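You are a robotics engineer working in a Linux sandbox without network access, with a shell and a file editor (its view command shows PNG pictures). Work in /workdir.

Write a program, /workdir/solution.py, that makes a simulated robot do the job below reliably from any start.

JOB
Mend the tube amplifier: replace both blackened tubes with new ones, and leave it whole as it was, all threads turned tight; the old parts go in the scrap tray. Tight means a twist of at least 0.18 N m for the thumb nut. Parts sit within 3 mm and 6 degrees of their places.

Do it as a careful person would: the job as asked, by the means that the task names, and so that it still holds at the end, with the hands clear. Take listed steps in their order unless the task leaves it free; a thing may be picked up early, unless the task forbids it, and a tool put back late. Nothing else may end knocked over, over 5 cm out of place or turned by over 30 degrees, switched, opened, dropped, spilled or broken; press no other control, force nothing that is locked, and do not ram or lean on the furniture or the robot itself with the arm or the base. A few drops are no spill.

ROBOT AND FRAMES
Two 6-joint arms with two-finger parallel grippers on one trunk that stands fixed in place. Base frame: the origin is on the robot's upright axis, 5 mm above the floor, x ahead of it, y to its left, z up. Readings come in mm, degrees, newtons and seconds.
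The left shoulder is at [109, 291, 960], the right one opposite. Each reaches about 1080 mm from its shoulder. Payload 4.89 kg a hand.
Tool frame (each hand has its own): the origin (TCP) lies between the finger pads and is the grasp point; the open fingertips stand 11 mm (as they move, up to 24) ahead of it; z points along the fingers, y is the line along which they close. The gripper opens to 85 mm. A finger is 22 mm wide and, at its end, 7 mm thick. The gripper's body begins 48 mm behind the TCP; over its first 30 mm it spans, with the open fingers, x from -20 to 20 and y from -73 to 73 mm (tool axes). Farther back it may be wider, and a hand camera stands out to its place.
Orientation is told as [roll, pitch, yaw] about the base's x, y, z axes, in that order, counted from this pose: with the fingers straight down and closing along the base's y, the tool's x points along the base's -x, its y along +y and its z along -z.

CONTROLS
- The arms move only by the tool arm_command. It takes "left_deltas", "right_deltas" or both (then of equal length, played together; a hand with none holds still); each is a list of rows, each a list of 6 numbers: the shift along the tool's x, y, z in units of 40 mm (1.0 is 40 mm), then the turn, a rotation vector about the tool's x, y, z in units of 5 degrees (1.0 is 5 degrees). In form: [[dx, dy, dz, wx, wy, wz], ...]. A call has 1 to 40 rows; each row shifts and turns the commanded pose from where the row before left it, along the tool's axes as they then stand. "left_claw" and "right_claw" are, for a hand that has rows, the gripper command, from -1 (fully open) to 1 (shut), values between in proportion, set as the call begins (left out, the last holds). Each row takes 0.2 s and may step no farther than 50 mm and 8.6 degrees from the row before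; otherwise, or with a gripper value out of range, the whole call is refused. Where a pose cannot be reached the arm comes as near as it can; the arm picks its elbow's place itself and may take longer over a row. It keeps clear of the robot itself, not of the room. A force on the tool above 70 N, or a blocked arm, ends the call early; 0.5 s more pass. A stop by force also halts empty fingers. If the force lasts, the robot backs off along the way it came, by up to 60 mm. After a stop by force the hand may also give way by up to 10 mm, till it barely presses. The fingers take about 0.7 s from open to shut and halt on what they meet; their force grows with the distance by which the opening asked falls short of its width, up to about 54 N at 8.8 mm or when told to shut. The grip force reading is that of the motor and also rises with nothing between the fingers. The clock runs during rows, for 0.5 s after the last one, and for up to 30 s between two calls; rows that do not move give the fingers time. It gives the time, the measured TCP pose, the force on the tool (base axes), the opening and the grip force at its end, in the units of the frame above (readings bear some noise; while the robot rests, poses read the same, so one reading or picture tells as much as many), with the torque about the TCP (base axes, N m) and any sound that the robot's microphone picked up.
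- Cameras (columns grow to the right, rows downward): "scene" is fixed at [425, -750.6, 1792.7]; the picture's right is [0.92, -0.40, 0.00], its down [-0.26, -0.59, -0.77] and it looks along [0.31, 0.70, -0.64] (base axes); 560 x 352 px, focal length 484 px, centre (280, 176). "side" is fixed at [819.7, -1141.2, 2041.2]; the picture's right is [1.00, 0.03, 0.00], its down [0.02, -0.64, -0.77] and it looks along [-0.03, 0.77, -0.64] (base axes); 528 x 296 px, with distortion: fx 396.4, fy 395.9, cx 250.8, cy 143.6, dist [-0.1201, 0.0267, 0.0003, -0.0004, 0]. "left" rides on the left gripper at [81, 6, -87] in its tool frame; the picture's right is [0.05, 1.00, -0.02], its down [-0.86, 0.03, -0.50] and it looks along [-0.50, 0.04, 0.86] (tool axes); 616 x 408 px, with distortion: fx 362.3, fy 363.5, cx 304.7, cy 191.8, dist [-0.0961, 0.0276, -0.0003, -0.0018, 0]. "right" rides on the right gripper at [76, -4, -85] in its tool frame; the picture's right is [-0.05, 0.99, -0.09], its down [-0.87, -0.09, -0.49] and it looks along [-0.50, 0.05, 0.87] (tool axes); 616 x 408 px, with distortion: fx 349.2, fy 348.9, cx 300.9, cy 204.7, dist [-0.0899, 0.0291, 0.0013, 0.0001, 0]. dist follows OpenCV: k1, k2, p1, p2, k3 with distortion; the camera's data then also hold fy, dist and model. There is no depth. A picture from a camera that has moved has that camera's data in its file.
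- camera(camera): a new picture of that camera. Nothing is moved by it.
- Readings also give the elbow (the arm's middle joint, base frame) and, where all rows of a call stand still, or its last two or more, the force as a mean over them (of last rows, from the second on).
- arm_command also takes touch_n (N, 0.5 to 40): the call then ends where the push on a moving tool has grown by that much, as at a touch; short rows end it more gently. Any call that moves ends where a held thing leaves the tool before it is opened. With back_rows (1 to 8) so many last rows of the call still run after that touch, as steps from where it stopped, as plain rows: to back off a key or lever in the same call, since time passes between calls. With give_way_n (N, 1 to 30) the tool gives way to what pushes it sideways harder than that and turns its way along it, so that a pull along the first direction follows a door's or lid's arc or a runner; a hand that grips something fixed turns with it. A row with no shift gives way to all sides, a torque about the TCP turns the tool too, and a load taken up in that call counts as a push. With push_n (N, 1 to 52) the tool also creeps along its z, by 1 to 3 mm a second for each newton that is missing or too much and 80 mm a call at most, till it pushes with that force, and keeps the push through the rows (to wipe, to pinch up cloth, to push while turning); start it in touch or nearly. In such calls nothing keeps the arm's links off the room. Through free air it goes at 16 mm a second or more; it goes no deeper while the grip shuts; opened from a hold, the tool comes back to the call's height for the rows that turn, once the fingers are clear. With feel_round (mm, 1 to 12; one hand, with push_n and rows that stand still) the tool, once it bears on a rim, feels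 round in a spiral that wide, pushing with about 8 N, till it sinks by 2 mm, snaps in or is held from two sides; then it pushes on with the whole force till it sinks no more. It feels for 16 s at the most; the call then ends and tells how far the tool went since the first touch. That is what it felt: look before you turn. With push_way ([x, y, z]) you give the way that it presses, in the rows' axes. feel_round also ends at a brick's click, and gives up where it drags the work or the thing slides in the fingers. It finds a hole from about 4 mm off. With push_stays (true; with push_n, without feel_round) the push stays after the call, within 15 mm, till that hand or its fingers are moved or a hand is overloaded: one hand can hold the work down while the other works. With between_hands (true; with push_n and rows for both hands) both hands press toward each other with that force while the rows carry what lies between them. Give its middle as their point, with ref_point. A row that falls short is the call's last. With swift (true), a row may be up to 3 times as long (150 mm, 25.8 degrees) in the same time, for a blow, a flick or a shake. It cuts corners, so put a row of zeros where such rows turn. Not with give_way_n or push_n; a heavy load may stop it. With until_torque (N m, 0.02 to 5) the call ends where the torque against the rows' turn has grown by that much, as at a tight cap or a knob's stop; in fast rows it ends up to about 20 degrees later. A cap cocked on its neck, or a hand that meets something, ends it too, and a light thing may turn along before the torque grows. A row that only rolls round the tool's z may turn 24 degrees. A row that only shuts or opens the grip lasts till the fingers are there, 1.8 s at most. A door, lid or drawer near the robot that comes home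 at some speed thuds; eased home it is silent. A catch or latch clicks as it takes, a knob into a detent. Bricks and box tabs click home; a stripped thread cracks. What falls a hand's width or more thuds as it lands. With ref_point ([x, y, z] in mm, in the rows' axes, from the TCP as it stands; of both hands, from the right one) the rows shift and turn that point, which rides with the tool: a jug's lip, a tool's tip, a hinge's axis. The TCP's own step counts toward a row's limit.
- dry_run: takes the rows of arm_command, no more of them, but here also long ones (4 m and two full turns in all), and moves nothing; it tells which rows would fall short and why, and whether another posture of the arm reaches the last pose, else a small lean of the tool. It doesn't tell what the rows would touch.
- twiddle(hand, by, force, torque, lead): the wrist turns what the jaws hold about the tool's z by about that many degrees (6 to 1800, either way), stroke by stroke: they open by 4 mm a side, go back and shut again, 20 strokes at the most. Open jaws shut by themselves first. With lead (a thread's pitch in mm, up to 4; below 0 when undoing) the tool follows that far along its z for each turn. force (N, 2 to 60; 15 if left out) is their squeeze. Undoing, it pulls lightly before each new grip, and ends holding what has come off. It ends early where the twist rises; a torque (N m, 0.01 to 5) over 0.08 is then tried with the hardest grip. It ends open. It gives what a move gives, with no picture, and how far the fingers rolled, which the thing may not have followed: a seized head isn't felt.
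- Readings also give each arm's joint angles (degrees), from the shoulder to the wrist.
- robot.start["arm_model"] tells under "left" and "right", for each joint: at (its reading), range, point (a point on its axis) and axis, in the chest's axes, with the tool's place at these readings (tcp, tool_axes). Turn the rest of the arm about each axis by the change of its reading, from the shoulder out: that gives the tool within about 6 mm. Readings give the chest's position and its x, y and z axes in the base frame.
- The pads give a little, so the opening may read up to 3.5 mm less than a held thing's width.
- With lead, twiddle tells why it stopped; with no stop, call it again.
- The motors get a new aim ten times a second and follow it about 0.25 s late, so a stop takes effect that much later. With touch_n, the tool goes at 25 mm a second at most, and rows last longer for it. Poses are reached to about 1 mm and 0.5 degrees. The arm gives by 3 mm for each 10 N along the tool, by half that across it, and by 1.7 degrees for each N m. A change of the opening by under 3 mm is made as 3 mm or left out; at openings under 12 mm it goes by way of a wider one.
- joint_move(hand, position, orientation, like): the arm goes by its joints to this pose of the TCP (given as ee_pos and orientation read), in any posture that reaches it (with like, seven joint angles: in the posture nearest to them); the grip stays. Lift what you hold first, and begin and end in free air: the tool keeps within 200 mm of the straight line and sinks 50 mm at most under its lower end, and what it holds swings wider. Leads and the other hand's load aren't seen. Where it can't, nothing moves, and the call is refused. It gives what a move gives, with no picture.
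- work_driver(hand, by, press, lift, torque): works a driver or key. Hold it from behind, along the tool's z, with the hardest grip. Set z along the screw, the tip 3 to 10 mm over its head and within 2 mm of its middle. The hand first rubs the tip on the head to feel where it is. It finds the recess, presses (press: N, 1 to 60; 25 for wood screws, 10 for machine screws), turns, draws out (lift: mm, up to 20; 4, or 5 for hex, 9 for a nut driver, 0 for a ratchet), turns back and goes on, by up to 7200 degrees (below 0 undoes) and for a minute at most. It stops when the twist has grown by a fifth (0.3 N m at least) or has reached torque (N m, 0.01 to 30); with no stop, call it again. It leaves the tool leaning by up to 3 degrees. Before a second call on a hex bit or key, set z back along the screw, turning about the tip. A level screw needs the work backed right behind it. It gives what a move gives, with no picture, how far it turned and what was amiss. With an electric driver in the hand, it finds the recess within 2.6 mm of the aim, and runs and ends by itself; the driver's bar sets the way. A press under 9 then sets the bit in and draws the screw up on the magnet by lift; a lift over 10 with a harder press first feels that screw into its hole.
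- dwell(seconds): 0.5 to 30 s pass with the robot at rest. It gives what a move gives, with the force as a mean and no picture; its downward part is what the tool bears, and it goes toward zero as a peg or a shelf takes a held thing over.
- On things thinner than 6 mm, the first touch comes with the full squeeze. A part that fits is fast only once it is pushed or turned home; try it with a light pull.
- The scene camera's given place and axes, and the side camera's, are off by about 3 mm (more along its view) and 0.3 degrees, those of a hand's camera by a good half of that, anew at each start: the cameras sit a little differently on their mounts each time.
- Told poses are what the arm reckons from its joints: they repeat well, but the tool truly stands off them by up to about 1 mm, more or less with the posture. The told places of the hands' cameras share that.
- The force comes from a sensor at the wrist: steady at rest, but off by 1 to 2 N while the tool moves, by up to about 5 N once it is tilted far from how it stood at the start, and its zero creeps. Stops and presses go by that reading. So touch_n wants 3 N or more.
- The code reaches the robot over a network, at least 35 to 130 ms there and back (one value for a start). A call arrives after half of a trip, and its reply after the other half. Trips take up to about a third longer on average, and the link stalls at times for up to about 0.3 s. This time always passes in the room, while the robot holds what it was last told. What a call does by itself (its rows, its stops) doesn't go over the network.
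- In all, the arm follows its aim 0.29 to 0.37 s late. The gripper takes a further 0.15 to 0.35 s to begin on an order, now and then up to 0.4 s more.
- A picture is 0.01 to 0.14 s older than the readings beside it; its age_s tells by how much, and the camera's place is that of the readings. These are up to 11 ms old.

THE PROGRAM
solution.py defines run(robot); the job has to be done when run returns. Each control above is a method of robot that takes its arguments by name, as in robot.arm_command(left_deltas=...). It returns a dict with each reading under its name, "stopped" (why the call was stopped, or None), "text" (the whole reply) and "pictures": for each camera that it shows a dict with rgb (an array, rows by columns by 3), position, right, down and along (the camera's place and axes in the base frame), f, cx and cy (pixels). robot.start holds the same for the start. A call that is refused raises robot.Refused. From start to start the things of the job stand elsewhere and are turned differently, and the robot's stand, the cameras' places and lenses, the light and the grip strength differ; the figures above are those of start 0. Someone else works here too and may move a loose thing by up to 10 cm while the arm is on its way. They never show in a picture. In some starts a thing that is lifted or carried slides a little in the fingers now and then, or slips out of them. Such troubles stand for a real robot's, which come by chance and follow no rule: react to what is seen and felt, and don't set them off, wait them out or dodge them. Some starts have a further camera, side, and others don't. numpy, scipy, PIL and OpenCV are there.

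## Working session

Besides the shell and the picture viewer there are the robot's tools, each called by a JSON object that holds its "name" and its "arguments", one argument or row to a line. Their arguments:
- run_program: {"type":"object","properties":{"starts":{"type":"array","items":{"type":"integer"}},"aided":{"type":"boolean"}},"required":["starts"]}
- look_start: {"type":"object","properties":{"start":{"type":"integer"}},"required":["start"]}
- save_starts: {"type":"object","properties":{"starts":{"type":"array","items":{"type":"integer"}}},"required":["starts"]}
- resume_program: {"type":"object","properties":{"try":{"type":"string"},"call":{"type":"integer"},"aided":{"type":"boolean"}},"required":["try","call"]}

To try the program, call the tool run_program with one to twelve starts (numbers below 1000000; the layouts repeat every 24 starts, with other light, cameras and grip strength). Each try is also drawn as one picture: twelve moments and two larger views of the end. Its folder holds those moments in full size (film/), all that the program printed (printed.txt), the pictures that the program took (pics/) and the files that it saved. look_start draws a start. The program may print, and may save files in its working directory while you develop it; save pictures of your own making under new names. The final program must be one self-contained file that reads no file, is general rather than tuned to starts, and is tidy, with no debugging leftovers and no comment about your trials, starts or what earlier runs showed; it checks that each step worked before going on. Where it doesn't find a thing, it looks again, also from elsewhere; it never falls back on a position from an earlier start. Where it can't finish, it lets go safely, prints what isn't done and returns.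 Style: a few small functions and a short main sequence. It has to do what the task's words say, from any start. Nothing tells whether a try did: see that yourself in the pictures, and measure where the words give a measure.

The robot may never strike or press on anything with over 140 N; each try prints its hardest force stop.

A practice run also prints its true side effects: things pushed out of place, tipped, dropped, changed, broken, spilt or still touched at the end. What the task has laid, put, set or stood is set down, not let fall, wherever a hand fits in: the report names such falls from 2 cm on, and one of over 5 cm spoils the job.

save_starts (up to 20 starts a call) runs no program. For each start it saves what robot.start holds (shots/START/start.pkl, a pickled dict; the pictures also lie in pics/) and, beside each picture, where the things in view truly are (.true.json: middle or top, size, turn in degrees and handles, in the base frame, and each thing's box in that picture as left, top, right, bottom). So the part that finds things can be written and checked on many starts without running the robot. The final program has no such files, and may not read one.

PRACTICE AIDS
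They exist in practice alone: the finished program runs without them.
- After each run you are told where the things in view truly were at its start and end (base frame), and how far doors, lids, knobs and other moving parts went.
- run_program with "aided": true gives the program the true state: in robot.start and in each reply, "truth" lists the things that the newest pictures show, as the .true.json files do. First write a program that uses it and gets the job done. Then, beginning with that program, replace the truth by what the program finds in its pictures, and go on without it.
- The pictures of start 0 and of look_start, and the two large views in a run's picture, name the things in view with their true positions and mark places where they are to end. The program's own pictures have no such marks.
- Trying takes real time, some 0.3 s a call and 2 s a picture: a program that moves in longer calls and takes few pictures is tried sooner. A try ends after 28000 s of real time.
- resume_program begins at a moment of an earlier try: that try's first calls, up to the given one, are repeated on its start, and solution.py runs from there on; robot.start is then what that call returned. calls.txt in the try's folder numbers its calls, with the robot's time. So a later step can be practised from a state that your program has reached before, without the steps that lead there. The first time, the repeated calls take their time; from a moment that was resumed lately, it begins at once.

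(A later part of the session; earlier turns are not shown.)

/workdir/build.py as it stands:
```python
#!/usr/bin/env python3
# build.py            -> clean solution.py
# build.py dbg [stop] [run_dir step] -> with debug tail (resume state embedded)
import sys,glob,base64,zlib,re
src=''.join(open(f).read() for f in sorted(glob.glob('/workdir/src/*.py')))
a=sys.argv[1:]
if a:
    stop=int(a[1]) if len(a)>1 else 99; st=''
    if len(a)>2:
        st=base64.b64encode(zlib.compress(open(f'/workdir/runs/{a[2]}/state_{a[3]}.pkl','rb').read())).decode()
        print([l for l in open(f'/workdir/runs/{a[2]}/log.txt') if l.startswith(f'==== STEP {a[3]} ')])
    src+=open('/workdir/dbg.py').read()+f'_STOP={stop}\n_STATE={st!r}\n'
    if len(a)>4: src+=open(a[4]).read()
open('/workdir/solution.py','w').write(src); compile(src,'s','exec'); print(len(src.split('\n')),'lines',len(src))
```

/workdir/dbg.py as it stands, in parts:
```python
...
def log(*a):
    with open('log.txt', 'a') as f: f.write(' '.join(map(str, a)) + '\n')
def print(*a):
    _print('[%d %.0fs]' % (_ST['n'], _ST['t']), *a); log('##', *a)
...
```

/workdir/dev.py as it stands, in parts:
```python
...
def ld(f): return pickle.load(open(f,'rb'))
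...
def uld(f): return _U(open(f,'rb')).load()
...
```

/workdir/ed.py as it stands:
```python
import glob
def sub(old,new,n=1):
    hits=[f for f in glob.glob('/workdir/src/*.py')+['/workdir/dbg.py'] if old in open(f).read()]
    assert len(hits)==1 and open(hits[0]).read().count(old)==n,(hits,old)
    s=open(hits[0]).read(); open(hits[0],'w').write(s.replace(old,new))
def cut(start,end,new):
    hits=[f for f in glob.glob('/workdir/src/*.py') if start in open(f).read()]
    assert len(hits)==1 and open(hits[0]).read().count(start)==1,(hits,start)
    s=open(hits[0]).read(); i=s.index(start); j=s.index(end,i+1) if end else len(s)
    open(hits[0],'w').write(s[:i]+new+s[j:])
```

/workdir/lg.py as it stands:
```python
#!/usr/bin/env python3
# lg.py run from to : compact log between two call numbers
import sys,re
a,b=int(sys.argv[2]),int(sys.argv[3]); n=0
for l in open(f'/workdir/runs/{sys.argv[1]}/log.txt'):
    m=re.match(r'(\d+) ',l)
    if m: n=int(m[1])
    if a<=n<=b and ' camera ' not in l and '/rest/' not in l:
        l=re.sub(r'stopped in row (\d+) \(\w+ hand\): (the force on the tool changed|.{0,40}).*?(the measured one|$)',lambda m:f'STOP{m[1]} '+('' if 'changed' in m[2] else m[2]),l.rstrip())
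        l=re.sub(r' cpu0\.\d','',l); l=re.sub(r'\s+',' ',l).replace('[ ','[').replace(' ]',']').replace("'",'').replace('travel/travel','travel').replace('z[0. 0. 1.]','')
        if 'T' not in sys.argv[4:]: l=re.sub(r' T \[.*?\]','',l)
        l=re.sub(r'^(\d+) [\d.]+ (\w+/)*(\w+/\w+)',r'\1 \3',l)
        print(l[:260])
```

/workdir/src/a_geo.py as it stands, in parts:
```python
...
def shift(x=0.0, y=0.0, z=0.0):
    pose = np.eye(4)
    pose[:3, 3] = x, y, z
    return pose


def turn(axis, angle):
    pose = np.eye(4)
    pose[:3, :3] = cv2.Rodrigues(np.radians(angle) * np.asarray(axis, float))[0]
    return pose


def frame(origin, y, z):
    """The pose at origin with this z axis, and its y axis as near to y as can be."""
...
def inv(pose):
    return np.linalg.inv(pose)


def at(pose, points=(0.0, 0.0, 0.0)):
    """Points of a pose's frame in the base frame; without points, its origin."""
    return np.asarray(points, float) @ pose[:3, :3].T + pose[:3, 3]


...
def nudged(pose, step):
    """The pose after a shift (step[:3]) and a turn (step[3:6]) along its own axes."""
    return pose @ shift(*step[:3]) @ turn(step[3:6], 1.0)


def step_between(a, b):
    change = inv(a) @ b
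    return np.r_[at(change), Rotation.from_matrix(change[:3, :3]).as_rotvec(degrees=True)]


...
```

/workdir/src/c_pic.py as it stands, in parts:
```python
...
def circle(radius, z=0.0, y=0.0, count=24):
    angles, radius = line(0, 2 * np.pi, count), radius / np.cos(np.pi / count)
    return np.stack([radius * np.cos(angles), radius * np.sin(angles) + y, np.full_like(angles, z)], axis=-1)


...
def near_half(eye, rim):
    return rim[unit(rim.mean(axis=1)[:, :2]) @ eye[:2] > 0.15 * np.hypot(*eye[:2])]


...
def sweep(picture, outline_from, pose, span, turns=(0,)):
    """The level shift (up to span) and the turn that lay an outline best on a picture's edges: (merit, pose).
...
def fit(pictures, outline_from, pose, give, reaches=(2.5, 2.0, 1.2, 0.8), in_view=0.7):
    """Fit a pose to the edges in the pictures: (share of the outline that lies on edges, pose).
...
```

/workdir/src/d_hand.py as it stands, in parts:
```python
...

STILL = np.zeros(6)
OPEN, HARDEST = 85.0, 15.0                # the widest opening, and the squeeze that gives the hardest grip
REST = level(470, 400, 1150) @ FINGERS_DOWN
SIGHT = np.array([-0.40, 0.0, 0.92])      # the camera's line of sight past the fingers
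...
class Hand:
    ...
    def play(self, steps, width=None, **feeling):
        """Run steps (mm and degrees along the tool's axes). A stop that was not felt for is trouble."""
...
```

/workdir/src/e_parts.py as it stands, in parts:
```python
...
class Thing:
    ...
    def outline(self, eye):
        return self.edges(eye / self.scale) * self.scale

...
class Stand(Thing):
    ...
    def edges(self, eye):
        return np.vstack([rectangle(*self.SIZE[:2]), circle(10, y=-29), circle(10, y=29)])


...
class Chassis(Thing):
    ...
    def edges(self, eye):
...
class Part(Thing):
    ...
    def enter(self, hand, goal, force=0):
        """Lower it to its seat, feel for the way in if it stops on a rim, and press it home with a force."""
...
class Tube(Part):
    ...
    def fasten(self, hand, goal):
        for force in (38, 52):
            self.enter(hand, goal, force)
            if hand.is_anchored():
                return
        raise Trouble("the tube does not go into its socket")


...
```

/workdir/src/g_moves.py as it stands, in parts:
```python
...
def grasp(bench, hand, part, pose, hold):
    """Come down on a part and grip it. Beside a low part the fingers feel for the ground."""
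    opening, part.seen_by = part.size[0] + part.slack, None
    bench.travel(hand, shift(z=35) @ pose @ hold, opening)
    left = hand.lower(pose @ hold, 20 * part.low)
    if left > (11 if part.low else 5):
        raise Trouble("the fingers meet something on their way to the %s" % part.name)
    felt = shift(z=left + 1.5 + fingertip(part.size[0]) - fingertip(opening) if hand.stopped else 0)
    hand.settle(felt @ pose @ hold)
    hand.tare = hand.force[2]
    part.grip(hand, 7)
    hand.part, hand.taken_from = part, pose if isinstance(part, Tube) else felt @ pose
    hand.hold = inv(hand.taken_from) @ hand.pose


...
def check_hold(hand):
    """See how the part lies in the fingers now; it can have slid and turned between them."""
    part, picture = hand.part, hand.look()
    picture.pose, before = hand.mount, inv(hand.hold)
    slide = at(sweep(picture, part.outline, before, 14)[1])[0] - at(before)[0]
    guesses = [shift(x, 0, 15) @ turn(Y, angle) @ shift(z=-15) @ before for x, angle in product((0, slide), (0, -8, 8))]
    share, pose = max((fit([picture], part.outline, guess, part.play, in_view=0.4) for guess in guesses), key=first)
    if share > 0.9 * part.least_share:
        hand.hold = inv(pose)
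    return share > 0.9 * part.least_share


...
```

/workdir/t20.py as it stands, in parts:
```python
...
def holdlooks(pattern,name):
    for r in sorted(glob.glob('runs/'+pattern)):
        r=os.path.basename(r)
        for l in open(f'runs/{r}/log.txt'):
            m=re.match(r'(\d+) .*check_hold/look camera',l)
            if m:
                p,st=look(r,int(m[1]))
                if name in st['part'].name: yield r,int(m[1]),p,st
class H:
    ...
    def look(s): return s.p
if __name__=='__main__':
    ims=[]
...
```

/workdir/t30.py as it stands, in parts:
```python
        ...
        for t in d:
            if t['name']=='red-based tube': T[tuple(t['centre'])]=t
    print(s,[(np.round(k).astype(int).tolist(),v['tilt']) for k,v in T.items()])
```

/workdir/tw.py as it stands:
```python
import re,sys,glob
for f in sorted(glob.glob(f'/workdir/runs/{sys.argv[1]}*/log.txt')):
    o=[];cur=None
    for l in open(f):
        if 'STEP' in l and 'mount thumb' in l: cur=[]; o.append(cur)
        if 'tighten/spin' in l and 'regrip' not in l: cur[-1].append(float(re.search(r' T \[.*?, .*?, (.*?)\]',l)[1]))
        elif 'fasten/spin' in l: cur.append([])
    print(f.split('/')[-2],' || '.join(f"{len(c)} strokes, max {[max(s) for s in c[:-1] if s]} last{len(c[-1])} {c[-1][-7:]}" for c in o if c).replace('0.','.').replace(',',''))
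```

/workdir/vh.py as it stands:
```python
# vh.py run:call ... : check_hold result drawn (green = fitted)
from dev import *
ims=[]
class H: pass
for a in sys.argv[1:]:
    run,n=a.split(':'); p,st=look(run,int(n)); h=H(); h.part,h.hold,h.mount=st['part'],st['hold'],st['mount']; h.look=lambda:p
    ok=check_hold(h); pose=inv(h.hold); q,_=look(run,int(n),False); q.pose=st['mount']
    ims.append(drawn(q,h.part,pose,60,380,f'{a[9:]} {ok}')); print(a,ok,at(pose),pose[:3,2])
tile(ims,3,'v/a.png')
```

View /workdir/v/a.png

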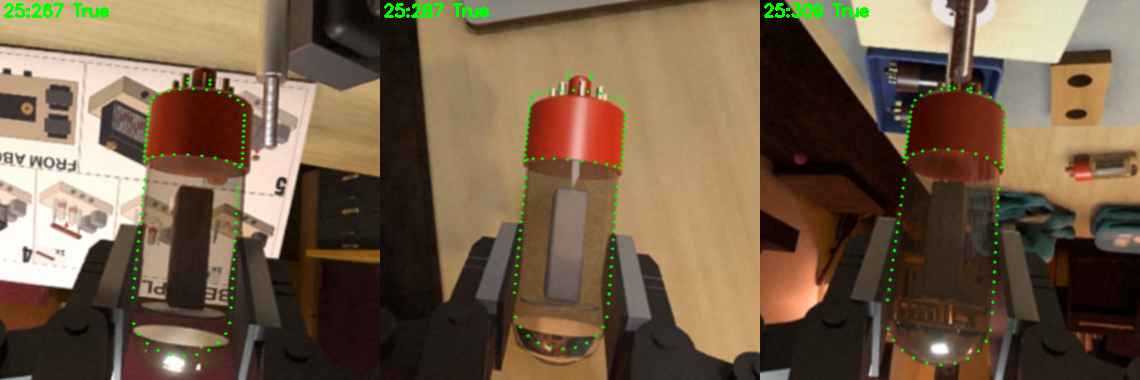

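```bash
cd /workdir && cat t20.py; cat > t32.py <<'E'
from dev import *
import re
class H: pass
def cases(kind):
    for f in sorted(glob.glob('runs/0[12]*/log.txt')):
        run=f.split('/')[1]
        if run<'016' or not os.path.exists(f'runs/{run}/truth.pkl'): continue
        T=ld(f'runs/{run}/truth.pkl')
        for l in open(f):
            if 'check_hold/look camera' in l:
                n=int(l.split()[0])
                try: st=uld(f'runs/{run}/look_{n:03d}.pkl')
                except Exception: continue
                if isinstance(st['part'],kind) and T.get(n): yield run,n,st,T[n]
if __name__=='__main__':
  out=[]
  for run,n,st,T in cases(NewTube):
    if (st['pose']@inv(st['hold']))[2,2]<.7: continue
    p,_=look(run,n); h=H(); h.part,h.hold,h.mount=st['part'],st['hold'],st['mount']; h.look=lambda:p
    ok=check_hold(h); W=st['pose']@inv(h.hold); c=at(W,[0,0,21.4*h.part.scale])
    ts=[t for t in T if t['name']=='red-based tube']
    if not ts: continue
    t=min(ts,key=lambda t:np.linalg.norm(c-t['centre'])); e=(c-t['centre'])@st['pose'][:3,:3]
    share=fit([p],h.part.outline,inv(h.hold),[0]*6,in_view=.4)[0]
    out.append(f"{run[1:3]}_{run[9:]}:{n} {share:.2f} e{e.round(1)} tilt {np.degrees(np.arccos(W[2,2])):.0f}/{t['tilt']}")
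  for i in range(0,len(out),2): print(' | '.join(re.sub(' +',' ',o) for o in out[i:i+2]))
E
python t32.py
```

```text
from dev import *
import re
def holdlooks(pattern,name):
    for r in sorted(glob.glob('runs/'+pattern)):
        r=os.path.basename(r)
        for l in open(f'runs/{r}/log.txt'):
            m=re.match(r'(\d+) .*check_hold/look camera',l)
            if m:
                p,st=look(r,int(m[1]))
                if name in st['part'].name: yield r,int(m[1]),p,st
class H:
    def __init__(s,p,st): s.__dict__.update(st); s.p=p
    def look(s): return s.p
if __name__=='__main__':
    ims=[]
    for r,n,p,st in holdlooks(sys.argv[1],sys.argv[2]):
        h=H(p,st); b=inv(h.hold); ok=check_hold(h); a=inv(h.hold)
        ims.append(drawn(p,h.part,a,float(sys.argv[3]),int(sys.argv[4]),f'{r[9:]} {ok*1} {at(a)[0]:.1f} {at(a)[2]-at(b)[2]:.1f} {step_between(b,a)[3:].round()@np.ones(3):.0f}'))
    tile(ims,int(sys.argv[5]),'v/a.png')
19_0:218 0.73 e[-0.2 0.3 1.9] tilt 2/1 | 19_0:248 0.82 e[ 1.9 -0.1 -1.8] tilt 5/2
19_5:219 0.91 e[ 1.2 0.1 -1. ] tilt 1/4 | 19_5:250 0.66 e[ 0.6 -0.3 -3.2] tilt 3/3
20_13:237 0.84 e[ 0.4 -0.3 0. ] tilt 1/0 | 20_13:265 0.66 e[ 0.3 -0.6 -1.4] tilt 6/2
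20_14:213 0.85 e[ 0.9 -0.3 -0.6] tilt 2/2 | 20_14:262 0.77 e[0.3 0.4 2.1] tilt 11/3
20_2:219 0.91 e[-0.2 0.1 -0.3] tilt 1/3 | 20_2:287 0.77 e[-1.5 0.5 3. ] tilt 4/4
20_4:212 0.83 e[ 0.3 -0.3 -1. ] tilt 2/3 | 20_4:267 0.76 e[ 0.4 -0.3 1.2] tilt 2/4
24_12:199 0.86 e[-0.1 0.2 2. ] tilt 2/1 | 24_12:230 0.76 e[ 0.2 -0. -1.5] tilt 4/5
24_33:211 0.90 e[-0.9 -0.5 2.9] tilt 2/1 | 24_33:271 0.84 e[-0.5 0.3 0.5] tilt 10/4
24_34:230 0.86 e[ 0.9 -0.2 -0.2] tilt 4/5 | 24_34:278 0.76 e[ 0. -0.4 0.6] tilt 2/5
24_35:299 0.76 e[-0.3 -0.2 0.6] tilt 0/2 | 24_35:339 0.79 e[-0.6 1. -0.9] tilt 0/1
24_39:229 0.74 e[-0.7 -0.5 -1.3] tilt 3/2 | 24_39:257 0.67 e[-1.2 -0.4 3.7] tilt 3/2
27_13:265 0.85 e[ 0.6 0. -0.5] tilt 1/3 | 27_13:293 0.73 e[ 0.1 -0.6 0.6] tilt 1/2
27_25:267 0.67 e[-2.9 -1.1 8.7] tilt 1/0 | 27_25:309 0.90 e[0.6 0.1 0. ] tilt 0/3
27_25:360 0.82 e[1. 0.5 2. ] tilt 5/3 | 27_35:259 0.85 e[-0.5 -0.3 1. ] tilt 1/2
27_35:288 0.76 e[-0.5 0.4 -1.2] tilt 1/1 | 27_42:276 0.82 e[-0.3 -0.2 -0.1] tilt 3/3
27_42:328 0.81 e[-0.6 0.4 4. ] tilt 1/3 | 27_43:273 0.92 e[0.4 0.3 0.2] tilt 0/4
27_43:322 0.77 e[0.2 0.2 0.6] tilt 1/2
```

```bash
cd /workdir && grep -c -E "enter/press.*feel_round" runs/0{19,20,24,27}*/log.txt | cut -d/ -f2,3 | sed 's/\/log.txt//; s/_start/_/' | tr '\n' ' '; cat > t33.py <<'E'
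from t32 import *
D=[]
for run,n,st,T in cases(NewTube):
    ts=[t for t in T if t['name']=='red-based tube']
    if not ts or inv(st['hold'])[0,2]>0: continue
    p,_=look(run,n); p.pose=st['mount']; c=at(st['pose']@inv(st['hold']),[0,0,21])
    t=min(ts,key=lambda t:np.linalg.norm(c-t['centre'])); D.append((run,n,p,st,t))
def centred(b):
    return frame(at(b)*[1,0,1],b[:3,1]*[0,1,0],b[:3,2]*[1,0,1])
def ev(name,f):
    E=[];A=[];S=[]
    for run,n,p,st,t in D:
        s,pose=f(p,st['part'],inv(st['hold'])); W=st['pose']@pose; S.append(s)
        E.append((at(W,[0,0,21.4*st['part'].scale])-t['centre'])@st['pose'][:3,:3]); A.append(np.degrees(np.arccos(W[2,2]))-t['tilt'])
    E=np.array(E); print(name,'share %.2f'%np.mean(S),'mean',E.mean(0),'rms',np.sqrt((E**2).mean(0)),'max',np.abs(E).max(0),'tilt rms %.1f'%np.sqrt(np.mean(np.square(A))),flush=True)
def gen(centre=True,angles=(0,-8,8),axial=(0,),play=(4,1,8,2,12,0),reaches=(2.5,2,1.2,.8),outline=None):
    def f(p,part,b):
        o=outline(part) if outline else part.outline
        if centre: b=centred(b)
        slide=at(sweep(p,o,b,14)[1])[0]-at(b)[0]
        G=[shift(x,0,15)@turn(Y,a)@shift(z=-15)@b@shift(z=d) for x,a,d in product((0,slide),angles,axial)]
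        return max((fit([p],o,g,play,reaches,in_view=.4) for g in G),key=first)
    return f
if __name__=='__main__':
    print(len(D))
    ev('prior',lambda p,part,b:(0,centred(b)))
    ev('now',gen(False)); ev('centred',gen()); ev('axial',gen(axial=(0,-3,3)))
    ev('more iter',gen(reaches=(3,2.5,2,1.5,1.2,.8,.8))); ev('play',gen(play=(2,1,8,1,12,0)));  ev('play2',gen(play=(2,1,8,1,6,0)))
E
python t33.py
```

```text
019_0:1 019_5:2 020_13:2 020_14:3 020_2:2 020_4:1 024_12:2 024_33:3 024_34:2 024_35:1 024_39:2 024_40:0 027_13:2 027_25:2 027_35:0 027_42:2 027_43:1 39
prior share 0.00 mean [-0.51 -0.15  1.76] rms [1.11 0.66 3.53] max [2.71 3.43 8.11] tilt rms 2.5
now share 0.80 mean [ 0.1  -0.1   0.61] rms [0.87 0.42 2.15] max [2.93 1.15 8.74] tilt rms 2.7
centred share 0.78 mean [ 0.16 -0.1   0.41] rms [0.77 0.47 1.73] max [2.02 1.82 4.  ] tilt rms 2.6
axial share 0.80 mean [ 0.07 -0.1   0.22] rms [0.74 0.49 1.5 ] max [2.02 2.07 4.  ] tilt rms 2.2
more iter share 0.80 mean [ 0.15 -0.08  0.48] rms [0.72 0.4  1.58] max [1.89 0.99 4.17] tilt rms 2.4
play share 0.78 mean [ 0.02 -0.11  0.68] rms [0.73 0.44 1.86] max [1.47 1.59 4.36] tilt rms 3.1
play2 share 0.78 mean [ 0.09 -0.1   0.53] rms [0.79 0.43 1.74] max [1.55 1.51 4.5 ] tilt rms 3.2
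```

```bash
cd /workdir && cat > t34.py <<'E'
from t33 import *
R=(3,2.5,2,1.5,1.2,.8,.8)
ev('axial+iter',gen(axial=(0,-3,3),reaches=R))
def far(r,z=10.2):
    def mk(part):
        def o(eye):
            e=eye/part.scale
            return np.vstack([part.edges(e),near_half(-e,circle(r,z))])*part.scale
        return o
    return mk
for r in (14.4,15.2): ev(f'far{r}',gen(axial=(0,-3,3),outline=far(r)))
ev('fine',gen(axial=(0,-3,3),reaches=(2.5,2,1.2,.8,.5,.3)))
E
python t34.py; grep -h -E "enter/press.*feel_round|STEP|first touch" runs/0{24,27}*/log.txt | grep -B2 "first touch" | grep -v "^--" | awk '/STEP/{s=$4" "$5} /enter\/press/{e=1} /first touch/{if(e){sub(/.*touch: /,""); printf "%s %s; ", s,$0}; e=0}'
```

```text
axial+iter share 0.82 mean [ 0.1  -0.07  0.42] rms [0.65 0.39 1.33] max [1.47 1.   4.05] tilt rms 2.8
far14.4 share 0.76 mean [-0.09 -0.07  0.89] rms [0.86 0.5  1.65] max [1.75 2.17 3.88] tilt rms 3.1
far15.2 share 0.75 mean [-0.12 -0.09  0.97] rms [0.81 0.5  1.58] max [1.83 2.17 3.76] tilt rms 3.2
fine share 0.79 mean [ 0.14 -0.12  0.18] rms [0.82 0.49 1.51] max [1.8  2.06 3.93] tilt rms 2.6
mount new [2.0, 0.7, -10.9] | stopped in row 10 (left hand): it sank and bears again, or is held from two sides; the commanded pose is now the measured one; mount new [1.0, -0.6, -0.1]; mount new [-0.9, -2.2, -7.7] | stopped in row 10 (left hand): it sank and bears again, or is held from two sides; the commanded pose is now the measured one; mount new [0.9, -2.0, -9.3] | stopped in row 10 (left hand): it sank and bears again, or is held from two sides; the commanded pose is now the measured one; mount new [-2.2, -0.2, -0.3]; mount new [-0.3, 0.7, -10.2] | stopped in row 10 (left hand): it sank and bears again, or is held from two sides; the commanded pose is now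 the measured one; mount new [-0.4, 0.9, -10.1] | stopped in row 10 (left hand): it sank and bears again, or is held from two sides; the commanded pose is now the measured one; mount new [0.2, 1.9, -0.3]; mount new [0.2, 0.3, -0.1]; mount new [0.5, 1.3, -10.7] | stopped in row 10 (left hand): it sank and bears again, or is held from two sides; the commanded pose is now the measured one; mount new [-0.4, -0.6, 0.0]; mount new [0.1, 0.1, -10.0] | stopped in row 10 (left hand): it sank and bears again, or is held from two sides; the commanded pose is now the measured one; mount new [0.4, 1.9, 0.0]; mount new [-1.4, 0.4, 0.0]; mount new [0.0, -2.6, -0.1]; mount new [0.5, 3.1, -10.2] | stopped in row 10 (left hand): it sank and bears again, or is held from two sides; the commanded pose is now the measured one; mount new [0.2, -0.2, -9.7] | stopped in row 10 (left hand): it sank and bears again, or is held from two sides; the commanded pose is now the measured one; 
```

```bash
cd /workdir && python - <<'E'
from ed import *
sub("""    hand.hold = inv(hand.taken_from) @ hand.pose
""","""    hand.hold = nudged(hold, step_between(hand.taken_from @ hold, hand.pose) * ALONG_PADS)
""")
sub("""STILL = np.zeros(6)
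""","""STILL = np.zeros(6)
ALONG_PADS = (1, 0, 1, 0, 1, 0)           # the shifts and turns of a part that closing the fingers does not take out
""")
sub("""    guesses = [shift(x, 0, 15) @ turn(Y, angle) @ shift(z=-15) @ before for x, angle in product((0, slide), (0, -8, 8))]
    share, pose = max((fit([picture], part.outline, guess, part.play, in_view=0.4) for guess in guesses), key=first)
""","""    guesses = [shift(x, 0, 15) @ turn(Y, angle) @ shift(z=-15) @ before @ shift(z=z * part.play[2])
               for x, angle, z in product((0, slide), (0, -8, 8), (0, -0.4, 0.4))]
    share, pose = max((fit([picture], part.outline, guess, part.play, (3, 2.5, 2, 1.5, 1.2, 0.8, 0.8), in_view=0.4)
                       for guess in guesses), key=first)
""")
sub("""        for force in (38, 52):
            self.enter(hand, goal, force)
""","""        \"\"\"Plug it in; the hole is also sought to either side, the way that the tube can swing in the fingers.\"\"\"
        for force, aside in ((38, 0), (45, 0), (52, 4), (52, -4)):
            self.enter(hand, shift(*aside * np.cross(goal[:3, 1], Z)) @ goal, force)
""")
E
cat > t35.py <<'E'
from t32 import *
import time
for kind,name in ((Nut,'thumb nut'),(Cage,'tube cage'),(Bar,'retainer'),(OldTube,'blackened tube')):
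    E=[];t0=time.time();bad=0;M=[]
    for run,n,st,T in cases(kind):
        if run<'024': continue
        p,_=look(run,n); h=H(); h.part,h.hold,h.mount=st['part'],st['hold'],st['mount']; h.look=lambda:p
        bad+=not check_hold(h); W=st['pose']@inv(h.hold); c=at(W,[0,0,21.4*h.part.scale if kind is OldTube else -h.part.size[2]/2]); M.append(step_between(inv(st['hold']),inv(h.hold)))
        ts=[t for t in T if name in t['name']]
        if ts: E.append((c-min(ts,key=lambda t:np.linalg.norm(c-t['centre']))['centre'])@st['pose'][:3,:3])
    E=np.array(E or [[0,0,0]]); print(name,len(M),bad,'mean',E.mean(0),'sd',E.std(0),'max',np.abs(E).max(0),'moved max',np.abs(M).max(0),'%.1fs'%((time.time()-t0)/len(M)))
E
python t35.py
```

```text
thumb nut 56 0 mean [ 0.8   0.18 -1.39] sd [0.6  0.52 0.49] max [2.59 1.56 2.28] moved max [0.81 1.98 4.12 1.6  0.04 0.05] 0.6s
tube cage 23 0 mean [-0.07  0.19 -0.12] sd [0.42 0.55 0.51] max [1.09 1.4  1.21] moved max [0.74 1.06 5.88 0.36 0.18 0.49] 1.0s
retainer 23 0 mean [-0.    0.28 -0.34] sd [0.6  0.53 0.46] max [1.91 1.43 1.23] moved max [0.97 0.98 1.85 1.81 0.07 0.41] 0.9s
blackened tube 24 0 mean [ 0.89 -0.   -0.53] sd [0.75 0.55 0.98] max [2.53 1.04 2.47] moved max [1.83 0.82 3.97 0.94 5.43 0.06] 1.1s
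```

```bash
cd /workdir; ./build.py dbg
```

```text
1556 lines 75611
```

{"name": "run_program", "arguments": {
  "starts": [48,49,50,52,53,54,57,58,60,61,62,65],
  "aided": true
}}

```text
start 48: the program ran to its end; ended at 1240 s after 591 calls; force stops 0; side effects: none; picture: runs/028_start48/film.png
truly, at the start (base frame, mm): tube cage middle [843.0, 258.0, 846.0], turned -73.0 degrees; red-based tube middle [838.0, 67.0, 787.0], turned -53.0 degrees; red-based tube middle [931.0, -25.0, 759.0], turned -101.0 degrees; thumb nut middle [826.0, 316.0, 905.0], turned -73.0 degrees; thumb nut middle [860.0, 200.0, 906.0], turned -165.0 degrees; blackened tube middle [836.0, 283.0, 839.0], turned -73.0 degrees; blackened tube middle [851.0, 233.0, 839.0], turned -73.0 degrees; scrap tray top [743.0, 63.0, 748.0], turned 93.0 degrees
truly, at the end (base frame, mm): tube cage middle [845.0, 258.0, 846.0], turned -73.0 degrees; red-based tube middle [852.0, 233.0, 839.0], turned -136.0 degrees; red-based tube middle [837.0, 283.0, 839.0], turned -132.0 degrees; thumb nut middle [827.0, 316.0, 905.0], turned -54.0 degrees; thumb nut middle [862.0, 200.0, 905.0], turned -130.0 degrees; blackened tube middle [742.0, 85.0, 763.0], turned 74.0 degrees; blackened tube middle [745.0, 38.0, 763.0], turned 102.0 degrees; scrap tray top [744.0, 63.0, 748.0], turned 93.0 degrees
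[125 295s] Trying anew, as stopped in row 4 (left hand): the held thing left the tool; the commanded pose is now the measured one
[590 1237s] done to step 13

start 49: the program ran to its end; ended at 1298 s after 742 calls; force stops 0; side effects: none; picture: runs/028_start49/film.png
truly, at the start (base frame, mm): tube cage middle [771.0, 392.0, 846.0], turned -102.0 degrees; red-based tube middle [891.0, 345.0, 761.0], turned -103.0 degrees; red-based tube middle [888.0, 6.0, 753.0], turned -73.0 degrees; thumb nut middle [784.0, 449.0, 905.0], turned -57.0 degrees; thumb nut middle [758.0, 335.0, 905.0], turned -27.0 degrees; blackened tube middle [776.0, 417.0, 839.0], turned -102.0 degrees; blackened tube middle [765.0, 367.0, 839.0], turned -102.0 degrees; scrap tray top [713.0, 212.0, 750.0], turned -103.0 degrees
truly, at the end (base frame, mm): tube cage middle [771.0, 391.0, 846.0], turned -103.0 degrees; red-based tube middle [777.0, 416.0, 839.0], turned 104.0 degrees; thumb nut middle [784.0, 449.0, 903.0], turned 102.0 degrees; thumb nut middle [758.0, 334.0, 903.0], turned -55.0 degrees; blackened tube middle [709.0, 187.0, 765.0], turned 133.0 degrees; blackened tube middle [718.0, 239.0, 765.0], turned 71.0 degrees; scrap tray top [713.0, 212.0, 750.0], turned -103.0 degrees
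[741 1294s] done to step 13

start 50: the program ran to its end; ended at 1365 s after 747 calls; force stops 0; side effects: none; picture: runs/028_start50/film.png
truly, at the start (base frame, mm): tube cage middle [855.0, 86.0, 844.0], turned -113.0 degrees; red-based tube middle [1020.0, -101.0, 752.0], turned 169.0 degrees; red-based tube middle [924.0, -143.0, 760.0], turned 83.0 degrees; thumb nut middle [878.0, 139.0, 901.0], turned -162.0 degrees; thumb nut middle [832.0, 33.0, 901.0], turned -112.0 degrees; blackened tube middle [865.0, 109.0, 837.0], turned -113.0 degrees; blackened tube middle [845.0, 63.0, 837.0], turned -113.0 degrees; scrap tray top [767.0, -170.0, 749.0], turned -126.0 degrees; scrap tray middle [767.0, -170.0, 760.0], turned -126.0 degrees
truly, at the end (base frame, mm): tube cage middle [857.0, 89.0, 844.0], turned -115.0 degrees; red-based tube middle [846.0, 65.0, 837.0], turned 22.0 degrees; red-based tube middle [867.0, 111.0, 837.0], turned 44.0 degrees; thumb nut middle [881.0, 140.0, 901.0], turned 79.0 degrees; thumb nut middle [832.0, 36.0, 901.0], turned 123.0 degrees; blackened tube middle [749.0, -191.0, 764.0], turned -123.0 degrees; blackened tube middle [784.0, -144.0, 764.0], turned 43.0 degrees; scrap tray top [768.0, -170.0, 749.0], turned -127.0 degrees
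[746 1361s] done to step 13

start 52: the program ran to its end; ended at 1415 s after 698 calls; force stops 0; side effects: none; picture: runs/028_start52/film.png
truly, at the start (base frame, mm): tube cage middle [870.0, 170.0, 852.0], turned -75.0 degrees; red-based tube middle [942.0, -52.0, 761.0], turned 174.0 degrees; red-based tube middle [925.0, -146.0, 761.0], turned -168.0 degrees; thumb nut middle [855.0, 230.0, 913.0], turned 122.0 degrees; thumb nut middle [886.0, 110.0, 912.0], turned -75.0 degrees; blackened tube middle [863.0, 196.0, 844.0], turned -75.0 degrees; blackened tube middle [877.0, 144.0, 844.0], turned -75.0 degrees; scrap tray top [773.0, -60.0, 749.0], turned -66.0 degrees
truly, at the end (base frame, mm): tube cage middle [872.0, 168.0, 851.0], turned -77.0 degrees; red-based tube middle [864.0, 195.0, 844.0], turned -118.0 degrees; red-based tube middle [876.0, 143.0, 844.0], turned -73.0 degrees; thumb nut middle [857.0, 229.0, 912.0], turned -144.0 degrees; thumb nut middle [884.0, 109.0, 912.0], turned -6.0 degrees; blackened tube middle [762.0, -41.0, 765.0], turned 123.0 degrees; blackened tube middle [779.0, -84.0, 765.0], turned 105.0 degrees; scrap tray top [773.0, -59.0, 749.0], turned -66.0 degrees
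[353 835s] Trying anew, as the tube does not go into its socket
[426 985s] Trying anew, as the fingers meet something on their way to the cage
[697 1411s] done to step 13

start 53: the program ran to its end; ended at 1144 s after 546 calls; force stops 0; side effects: none; picture: runs/028_start53/film.png
truly, at the start (base frame, mm): tube cage middle [759.0, 245.0, 854.0], turned -89.0 degrees; red-based tube middle [812.0, 127.0, 766.0], turned -157.0 degrees; red-based tube middle [797.0, -65.0, 757.0], turned -177.0 degrees; thumb nut middle [757.0, 306.0, 916.0], turned -143.0 degrees; thumb nut middle [760.0, 184.0, 915.0], turned -22.0 degrees; blackened tube middle [758.0, 272.0, 847.0], turned -89.0 degrees; scrap tray top [692.0, 67.0, 754.0], turned -94.0 degrees; scrap tray middle [692.0, 67.0, 765.0], turned -94.0 degrees; amplifier chassis middle [752.0, 284.0, 834.0], turned -89.0 degrees
truly, at the end (base frame, mm): tube cage middle [760.0, 246.0, 854.0], turned -89.0 degrees; red-based tube middle [760.0, 218.0, 847.0], turned -62.0 degrees; red-based tube middle [759.0, 271.0, 847.0], turned 94.0 degrees; thumb nut middle [758.0, 306.0, 914.0], turned -34.0 degrees; thumb nut middle [761.0, 184.0, 914.0], turned 94.0 degrees; blackened tube middle [695.0, 85.0, 770.0], turned -88.0 degrees; blackened tube middle [693.0, 46.0, 769.0], turned -85.0 degrees; scrap tray top [692.0, 67.0, 754.0], turned -94.0 degrees
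[545 1141s] done to step 13

start 54: the program ran to its end; ended at 1394 s after 781 calls; force stops 0; side effects: none; picture: runs/028_start54/film.png
truly, at the start (base frame, mm): tube cage middle [706.0, 427.0, 851.0], turned -79.0 degrees; red-based tube middle [865.0, 294.0, 762.0], turned -4.0 degrees; red-based tube middle [831.0, 120.0, 760.0], turned -99.0 degrees; thumb nut middle [695.0, 486.0, 910.0], turned 131.0 degrees; thumb nut middle [717.0, 368.0, 911.0], turned 47.0 degrees; blackened tube middle [701.0, 452.0, 844.0], turned -79.0 degrees; blackened tube middle [711.0, 401.0, 844.0], turned -79.0 degrees; scrap tray top [674.0, 207.0, 753.0], turned 52.0 degrees; amplifier chassis middle [693.0, 464.0, 832.0], turned -79.0 degrees; repair board middle [674.0, 440.0, 752.0], turned -76.0 degrees
truly, at the end (base frame, mm): tube cage middle [707.0, 428.0, 851.0], turned -79.0 degrees; red-based tube middle [711.0, 402.0, 844.0], turned -88.0 degrees; red-based tube middle [701.0, 453.0, 844.0], turned 83.0 degrees; thumb nut middle [695.0, 486.0, 910.0], turned -48.0 degrees; thumb nut middle [717.0, 368.0, 910.0], turned -76.0 degrees; blackened tube middle [688.0, 223.0, 768.0], turned -116.0 degrees; amplifier chassis middle [693.0, 464.0, 832.0], turned -79.0 degrees
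[370 803s] Trying anew, as the retainer bar does not go down on the studs
[780 1392s] done to step 13

start 57: the program ran to its end; ended at 1286 s after 716 calls; force stops 0; side effects: none; picture: runs/028_start57/film.png
truly, at the start (base frame, mm): tube cage middle [818.0, 255.0, 845.0], turned -88.0 degrees; red-based tube middle [929.0, 50.0, 756.0], turned 23.0 degrees; red-based tube middle [854.0, -33.0, 755.0], turned -160.0 degrees; thumb nut middle [816.0, 316.0, 905.0], turned -110.0 degrees; thumb nut middle [820.0, 195.0, 904.0], turned -88.0 degrees; blackened tube middle [817.0, 282.0, 837.0], turned -88.0 degrees; blackened tube middle [819.0, 229.0, 837.0], turned -88.0 degrees; scrap tray top [761.0, 29.0, 745.0], turned 162.0 degrees; scrap tray middle [761.0, 29.0, 756.0], turned 162.0 degrees
truly, at the end (base frame, mm): tube cage middle [819.0, 255.0, 845.0], turned -88.0 degrees; red-based tube middle [818.0, 281.0, 837.0], turned 83.0 degrees; red-based tube middle [819.0, 229.0, 837.0], turned -108.0 degrees; thumb nut middle [816.0, 315.0, 904.0], turned 1.0 degrees; thumb nut middle [821.0, 194.0, 904.0], turned -47.0 degrees; blackened tube middle [779.0, 22.0, 760.0], turned 165.0 degrees; blackened tube middle [741.0, 35.0, 760.0], turned 171.0 degrees; scrap tray top [762.0, 29.0, 745.0], turned 161.0 degrees
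[715 1283s] done to step 13

start 58: the program ran to its end; ended at 1420 s after 796 calls; force stops 0; side effects: none; picture: runs/028_start58/film.png
truly, at the start (base frame, mm): tube cage middle [908.0, 263.0, 858.0], turned -103.0 degrees; red-based tube middle [946.0, 70.0, 770.0], turned 63.0 degrees; red-based tube middle [772.0, -148.0, 761.0], turned -120.0 degrees; thumb nut middle [922.0, 321.0, 918.0], turned -43.0 degrees; thumb nut middle [894.0, 204.0, 917.0], turned 2.0 degrees; blackened tube middle [914.0, 288.0, 850.0], turned -103.0 degrees; blackened tube middle [902.0, 237.0, 850.0], turned -103.0 degrees; scrap tray top [762.0, 88.0, 759.0], turned 167.0 degrees
truly, at the end (base frame, mm): tube cage middle [909.0, 261.0, 858.0], turned -104.0 degrees; red-based tube middle [915.0, 287.0, 850.0], turned -144.0 degrees; red-based tube middle [903.0, 236.0, 850.0], turned 148.0 degrees; thumb nut middle [923.0, 320.0, 917.0], turned -88.0 degrees; thumb nut middle [895.0, 203.0, 917.0], turned -53.0 degrees; blackened tube middle [791.0, 78.0, 774.0], turned 171.0 degrees; blackened tube middle [742.0, 88.0, 774.0], turned -19.0 degrees; scrap tray top [763.0, 87.0, 759.0], turned 167.0 degrees; teal band t-shirt middle [712.0, -318.0, 777.0], its own corners (two of the hem, then the upper outer ends) [[634.0, -303.0, 747.0], [706.0, -312.0, 747.0], [735.0, -425.0, 747.0], [677.0, -230.0, 747.0]], the middle of its top edge [787.0, -360.0, 751.0], 20% lying open
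[148 351s] Trying anew, as stopped in row 17 (left hand): the held thing left the tool; the commanded pose is now the measured one
[795 1416s] done to step 13

start 60: the program ran to its end; ended at 1194 s after 573 calls; force stops 0; side effects: none; picture: runs/028_start60/film.png
truly, at the start (base frame, mm): tube cage middle [764.0, 325.0, 854.0], turned -89.0 degrees; red-based tube middle [890.0, 145.0, 764.0], turned -113.0 degrees; red-based tube middle [865.0, 46.0, 765.0], turned 95.0 degrees; thumb nut middle [763.0, 386.0, 914.0], turned 17.0 degrees; thumb nut middle [765.0, 264.0, 914.0], turned -89.0 degrees; blackened tube middle [764.0, 351.0, 846.0], turned -89.0 degrees; blackened tube middle [764.0, 298.0, 846.0], turned -89.0 degrees; scrap tray top [696.0, 122.0, 754.0], turned 68.0 degrees; amplifier chassis middle [757.0, 364.0, 834.0], turned -89.0 degrees
truly, at the end (base frame, mm): tube cage middle [766.0, 325.0, 854.0], turned -89.0 degrees; red-based tube middle [765.0, 351.0, 846.0], turned 84.0 degrees; red-based tube middle [766.0, 297.0, 846.0], turned -86.0 degrees; thumb nut middle [764.0, 385.0, 914.0], turned -36.0 degrees; thumb nut middle [766.0, 263.0, 914.0], turned -110.0 degrees; blackened tube middle [687.0, 92.0, 769.0], turned 74.0 degrees; blackened tube middle [706.0, 139.0, 769.0], turned -102.0 degrees; scrap tray top [697.0, 121.0, 754.0], turned 68.0 degrees
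[159 367s] Trying anew, as the fingers meet something on their way to the blackened tube
[176 414s] Trying anew, as the fingers meet something on their way to the blackened tube
[572 1191s] done to step 13

start 61: the program ran to its end; ended at 1321 s after 689 calls; force stops 0; side effects: none; picture: runs/028_start61/film.png
truly, at the start (base frame, mm): tube cage middle [887.0, 158.0, 840.0], turned -93.0 degrees; red-based tube middle [833.0, 33.0, 756.0], turned -159.0 degrees; red-based tube middle [950.0, -64.0, 756.0], turned 113.0 degrees; thumb nut middle [890.0, 215.0, 896.0], turned 72.0 degrees; thumb nut middle [884.0, 100.0, 896.0], turned -93.0 degrees; blackened tube middle [888.0, 183.0, 832.0], turned -93.0 degrees; scrap tray top [796.0, -72.0, 745.0], turned -170.0 degrees; amplifier chassis middle [883.0, 195.0, 821.0], turned -93.0 degrees; repair board middle [853.0, 212.0, 743.0], turned -95.0 degrees
truly, at the end (base frame, mm): tube cage middle [888.0, 157.0, 840.0], turned -92.0 degrees; red-based tube middle [889.0, 182.0, 832.0], turned -156.0 degrees; red-based tube middle [887.0, 132.0, 832.0], turned -73.0 degrees; thumb nut middle [891.0, 215.0, 896.0], turned -69.0 degrees; thumb nut middle [885.0, 100.0, 896.0], turned 47.0 degrees; blackened tube middle [784.0, -94.0, 760.0], turned 85.0 degrees; blackened tube middle [832.0, -66.0, 760.0], turned -154.0 degrees; scrap tray top [796.0, -72.0, 745.0], turned -170.0 degrees
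[688 1317s] done to step 13

start 62: the program ran to its end; ended at 1262 s after 703 calls; force stops 0; side effects: none; picture: runs/028_start62/film.png
truly, at the start (base frame, mm): tube cage middle [828.0, 338.0, 860.0], turned -105.0 degrees; red-based tube middle [1086.0, 321.0, 762.0], turned 3.0 degrees; red-based tube middle [866.0, 69.0, 771.0], turned 18.0 degrees; thumb nut middle [844.0, 397.0, 920.0], turned -28.0 degrees; thumb nut middle [812.0, 279.0, 920.0], turned -144.0 degrees; blackened tube middle [835.0, 363.0, 852.0], turned -105.0 degrees; blackened tube middle [821.0, 312.0, 852.0], turned -105.0 degrees; scrap tray top [743.0, 180.0, 759.0], turned -104.0 degrees
truly, at the end (base frame, mm): tube cage middle [827.0, 338.0, 860.0], turned -107.0 degrees; red-based tube middle [818.0, 312.0, 852.0], turned 81.0 degrees; red-based tube middle [833.0, 363.0, 852.0], turned 46.0 degrees; thumb nut middle [843.0, 396.0, 919.0], turned -145.0 degrees; thumb nut middle [808.0, 279.0, 919.0], turned 169.0 degrees; blackened tube middle [736.0, 152.0, 775.0], turned -101.0 degrees; blackened tube middle [750.0, 207.0, 775.0], turned 66.0 degrees; scrap tray top [743.0, 180.0, 759.0], turned -104.0 degrees
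[702 1258s] done to step 13

start 65: the program ran to its end; ended at 1099 s after 503 calls; force stops 0; side effects: none; picture: runs/028_start65/film.png
truly, at the start (base frame, mm): tube cage middle [812.0, 112.0, 849.0], turned -94.0 degrees; red-based tube middle [950.0, -57.0, 757.0], turned -3.0 degrees; red-based tube middle [853.0, -129.0, 765.0], turned 176.0 degrees; thumb nut middle [816.0, 169.0, 906.0], turned -94.0 degrees; thumb nut middle [808.0, 54.0, 906.0], turned -94.0 degrees; blackened tube middle [814.0, 137.0, 842.0], turned -94.0 degrees; scrap tray top [689.0, -54.0, 754.0], turned 101.0 degrees
truly, at the end (base frame, mm): tube cage middle [812.0, 110.0, 849.0], turned -94.0 degrees; red-based tube middle [811.0, 86.0, 842.0], turned 88.0 degrees; red-based tube middle [814.0, 136.0, 842.0], turned -99.0 degrees; thumb nut middle [817.0, 169.0, 906.0], turned 62.0 degrees; thumb nut middle [808.0, 53.0, 906.0], turned 139.0 degrees; blackened tube middle [692.0, -79.0, 769.0], turned 91.0 degrees; blackened tube middle [683.0, -27.0, 769.0], turned 95.0 degrees; scrap tray top [689.0, -54.0, 754.0], turned 100.0 degrees; teal band t-shirt middle [673.0, -463.0, 772.0], its own corners (two of the hem, then the upper outer ends) [[595.0, -456.0, 744.0], [667.0, -458.0, 744.0], [708.0, -567.0, 743.0], [630.0, -379.0, 743.0]], the middle of its top edge [753.0, -498.0, 747.0], 20% lying open
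[502 1095s] done to step 13
```

```bash
cd /workdir; cp -r src src_ok28; python tw.py 028 | sed -E 's/strokes max \[[^]]*\] //g; s/028_start//' | cut -c1-130; python - <<'E'
from dev import *
for s,name in ((49,'red-based tube'),(54,'blackened tube')):
    T=ld(f'runs/028_start{s}/truth.pkl')
    n=max(n for n in T if T[n] and sum(t['name']==name for t in T[n])==2); print(s,n,[t['centre'] for t in T[n] if t['name']==name])
E
./lg.py 028_start60 154 160 | cut -c1-150;  ./lg.py 028_start60 173 177 | cut -c1-150; ./lg.py 028_start60 189 200 | cut -c1-150
```

```text
48 7 last7 [.15 .21 .27 .34 .41 .44 .52] || 7 last24 [.24 .37 .41 .3 .39 .42 .41]
49 9 last25 [.04 .18 .09 .28 .45 .39 .41] || 10 last10 [.31 .38 .33 .26 .4 .38 .36]
50 7 last17 [.33 .33 .44 .28 .4 .58 .43] || 8 last25 [.4 .28 .44 .3 .54 .41 .51]
52 7 last21 [.41 .41 .27 .27 .39 .46 .47] || 7 last3 [1.24 .46 .45]
53 6 last7 [.17 .2 .25 .28 .36 .4 .5] || 6 last19 [.12 .01 -.06 .1 .37 .42 .43]
54 9 last3 [.67 .58 .48] || 9 last15 [.35 .44 .33 .31 .45 .45 .52]
57 8 last17 [.15 .2 .38 .29 .38 .39 .37] || 8 last10 [.18 .14 .28 .27 .49 .42 .59]
58 7 last27 [.24 .37 .28 .28 .42 .36 .38] || 9 last12 [.29 .18 .13 .22 .6 .7 .62]
60 6 last26 [.26 .29 .32 .33 .37 .41 .39] || 5 last21 [.32 .36 .38 .34 .36 .43 .45]
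61 7 last29 [.34 .3 .37 .35 .39 .42 .42] || 6 last26 [.34 .39 .32 .31 .37 .38 .41]
62 6 last24 [-.05 .01 .39 .21 .43 .43 .48] || 8 last19 [.11 .75 .52 .27 .99 .74 .74]
65 6 last5 [.33 .33 .44 .43 .55] || 6 last18 [.26 .35 .25 .33 .4 .37 .47]
49 741 [[766.0, 367.0, 839.0], [777.0, 416.0, 839.0]]
54 780 [[662.0, 188.0, 768.0], [688.0, 223.0, 768.0]]
154 unplug/travel r 28 -> [723.7 283. 856.4] [0. -45.2 67.] F [3.4 -1.1 0.5] w 0.0 g 25.9
155 brace/lower r 17 {touch_n: 4} -> [724.8 282.1 825.8] [0.1 -44.7 67.] F [3.5 -0.5 1.5] w 0.0 g 25.7 STOP13 
156 brace/press r 10 {push_n: 48} -> [724.2 281.5 825.] [-0.5 -46.8 67.4] F [-4.1 -7.5 48.3] w 0.0 g 25.6
157 unplug/brace r 1 -> [724.2 281.4 825.] [-0.6 -47. 67.5] F [-0.3 -1.7 45.9] w 0.0 g 26.7
158 grasp/travel l 14 W37.3 -> [765.6 303.5 903.8] [0.4 -19.7 -99.3] F [3. 5.3 4.5] w 39.5 g 2.2
159 grasp/lower l 12 {touch_n: 4} -> [767.1 303. 903.] [0.5 -20.1 -99.6] F [0.6 1.4 3.2] w 39.2 g 1.0 STOP3 
## Trying anew, as the fingers meet something on their way to the blackened tube
160 recover/grip l 1 W43.2 -> [764.4 302.1 902.2] [-0.1 -20. -98.9] F [0. 0.9 -0.2] w 43.0 g 0.0
173 brace/press r 10 {push_n: 48} -> [723.9 281.7 825.2] [-0.6 -47.1 67.7] F [-4.2 -6.5 47.1] w 0.0 g 25.8
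174 unplug/brace r 1 -> [723.8 281.6 825.1] [-0.9 -47.4 68.] F [1.4 -1.8 46.2] w 0.0 g 25.5
175 grasp/travel l 14 W37.3 -> [765.1 303.7 904.1] [0.3 -19.5 -99.6] F [3.6 5.1 4.8] w 39.9 g 1.9
176 grasp/lower l 12 {touch_n: 4} -> [766.2 303.7 903.4] [0.4 -19.8 -99.9] F [0.3 1. 3.8] w 39.5 g 1.1 STOP3 
## Trying anew, as the fingers meet something on their way to the blackened tube
177 recover/grip l 1 W43.5 -> [766.5 303.6 903.5] [0.3 -19.8 -99.9] F [0.1 1.2 -0.8] w 43.0 g 0.0
189 brace/lower r 17 {touch_n: 4} -> [724.8 282.8 825.5] [0.1 -45.2 67.1] F [3.9 -0.6 1.1] w 0.0 g 25.7 STOP13 
190 brace/press r 10 {push_n: 48} -> [724.5 282. 825.1] [-0.5 -47.5 67.6] F [-2.5 -4.2 48.5] w 0.0 g 26.0
191 unplug/brace r 1 -> [724.5 282. 825.1] [-0.7 -47.6 67.7] F [2.1 -1.6 46.6] w 0.0 g 26.0
192 grasp/travel l 14 W37.3 -> [764.7 302.9 903.1] [0.1 -20. -99.1] F [-0.2 0.9 -0.2] w 37.1 g 0.0
193 grasp/lower l 12 {touch_n: 4} -> [764.1 302.6 865.5] [0.1 -20. -99.1] F [0.2 0.5 -0.2] w 37.1 g 0.3
194 settle/move l 2 -> [764.1 302. 866.8] [0.1 -20. -99.1] F [0.3 0.4 -0.3] w 37.1 g 0.1
195 settle/move l 2 -> [764. 303.4 866.6] [0.1 -20. -99.1] F [0. 0.8 -0.1] w 37.1 g 0.1
196 settle/move l 2 -> [764.1 302.6 865.8] [0.1 -20. -99.1] F [0. 0.7 -0.3] w 37.1 g 0.0
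197 grip/grip l 1 W22.3 -> [764.9 302.6 866.1] [-0.3 -19.8 -99.] F [0.2 3. -0.2] w 28.7 g 24.8
198 grip/grip l 1 W14.3 -> [764.9 302.6 866.1] [-0.3 -19.8 -99.1] F [2.9 1.6 0.1] w 28.7 g 31.5
199 rise/move l 14 -> [764.4 302.8 892.2] [-0.3 -19.8 -99.] F [0.1 0.7 -1.1] w 28.7 g 31.4 pop
200 enter/lower l 6 {touch_n: 4} -> [764.6 301.8 883.1] [0.3 -19.9 -99.2] F [-0.1 0.6 -0.7] w 28.7 g 31.5
```

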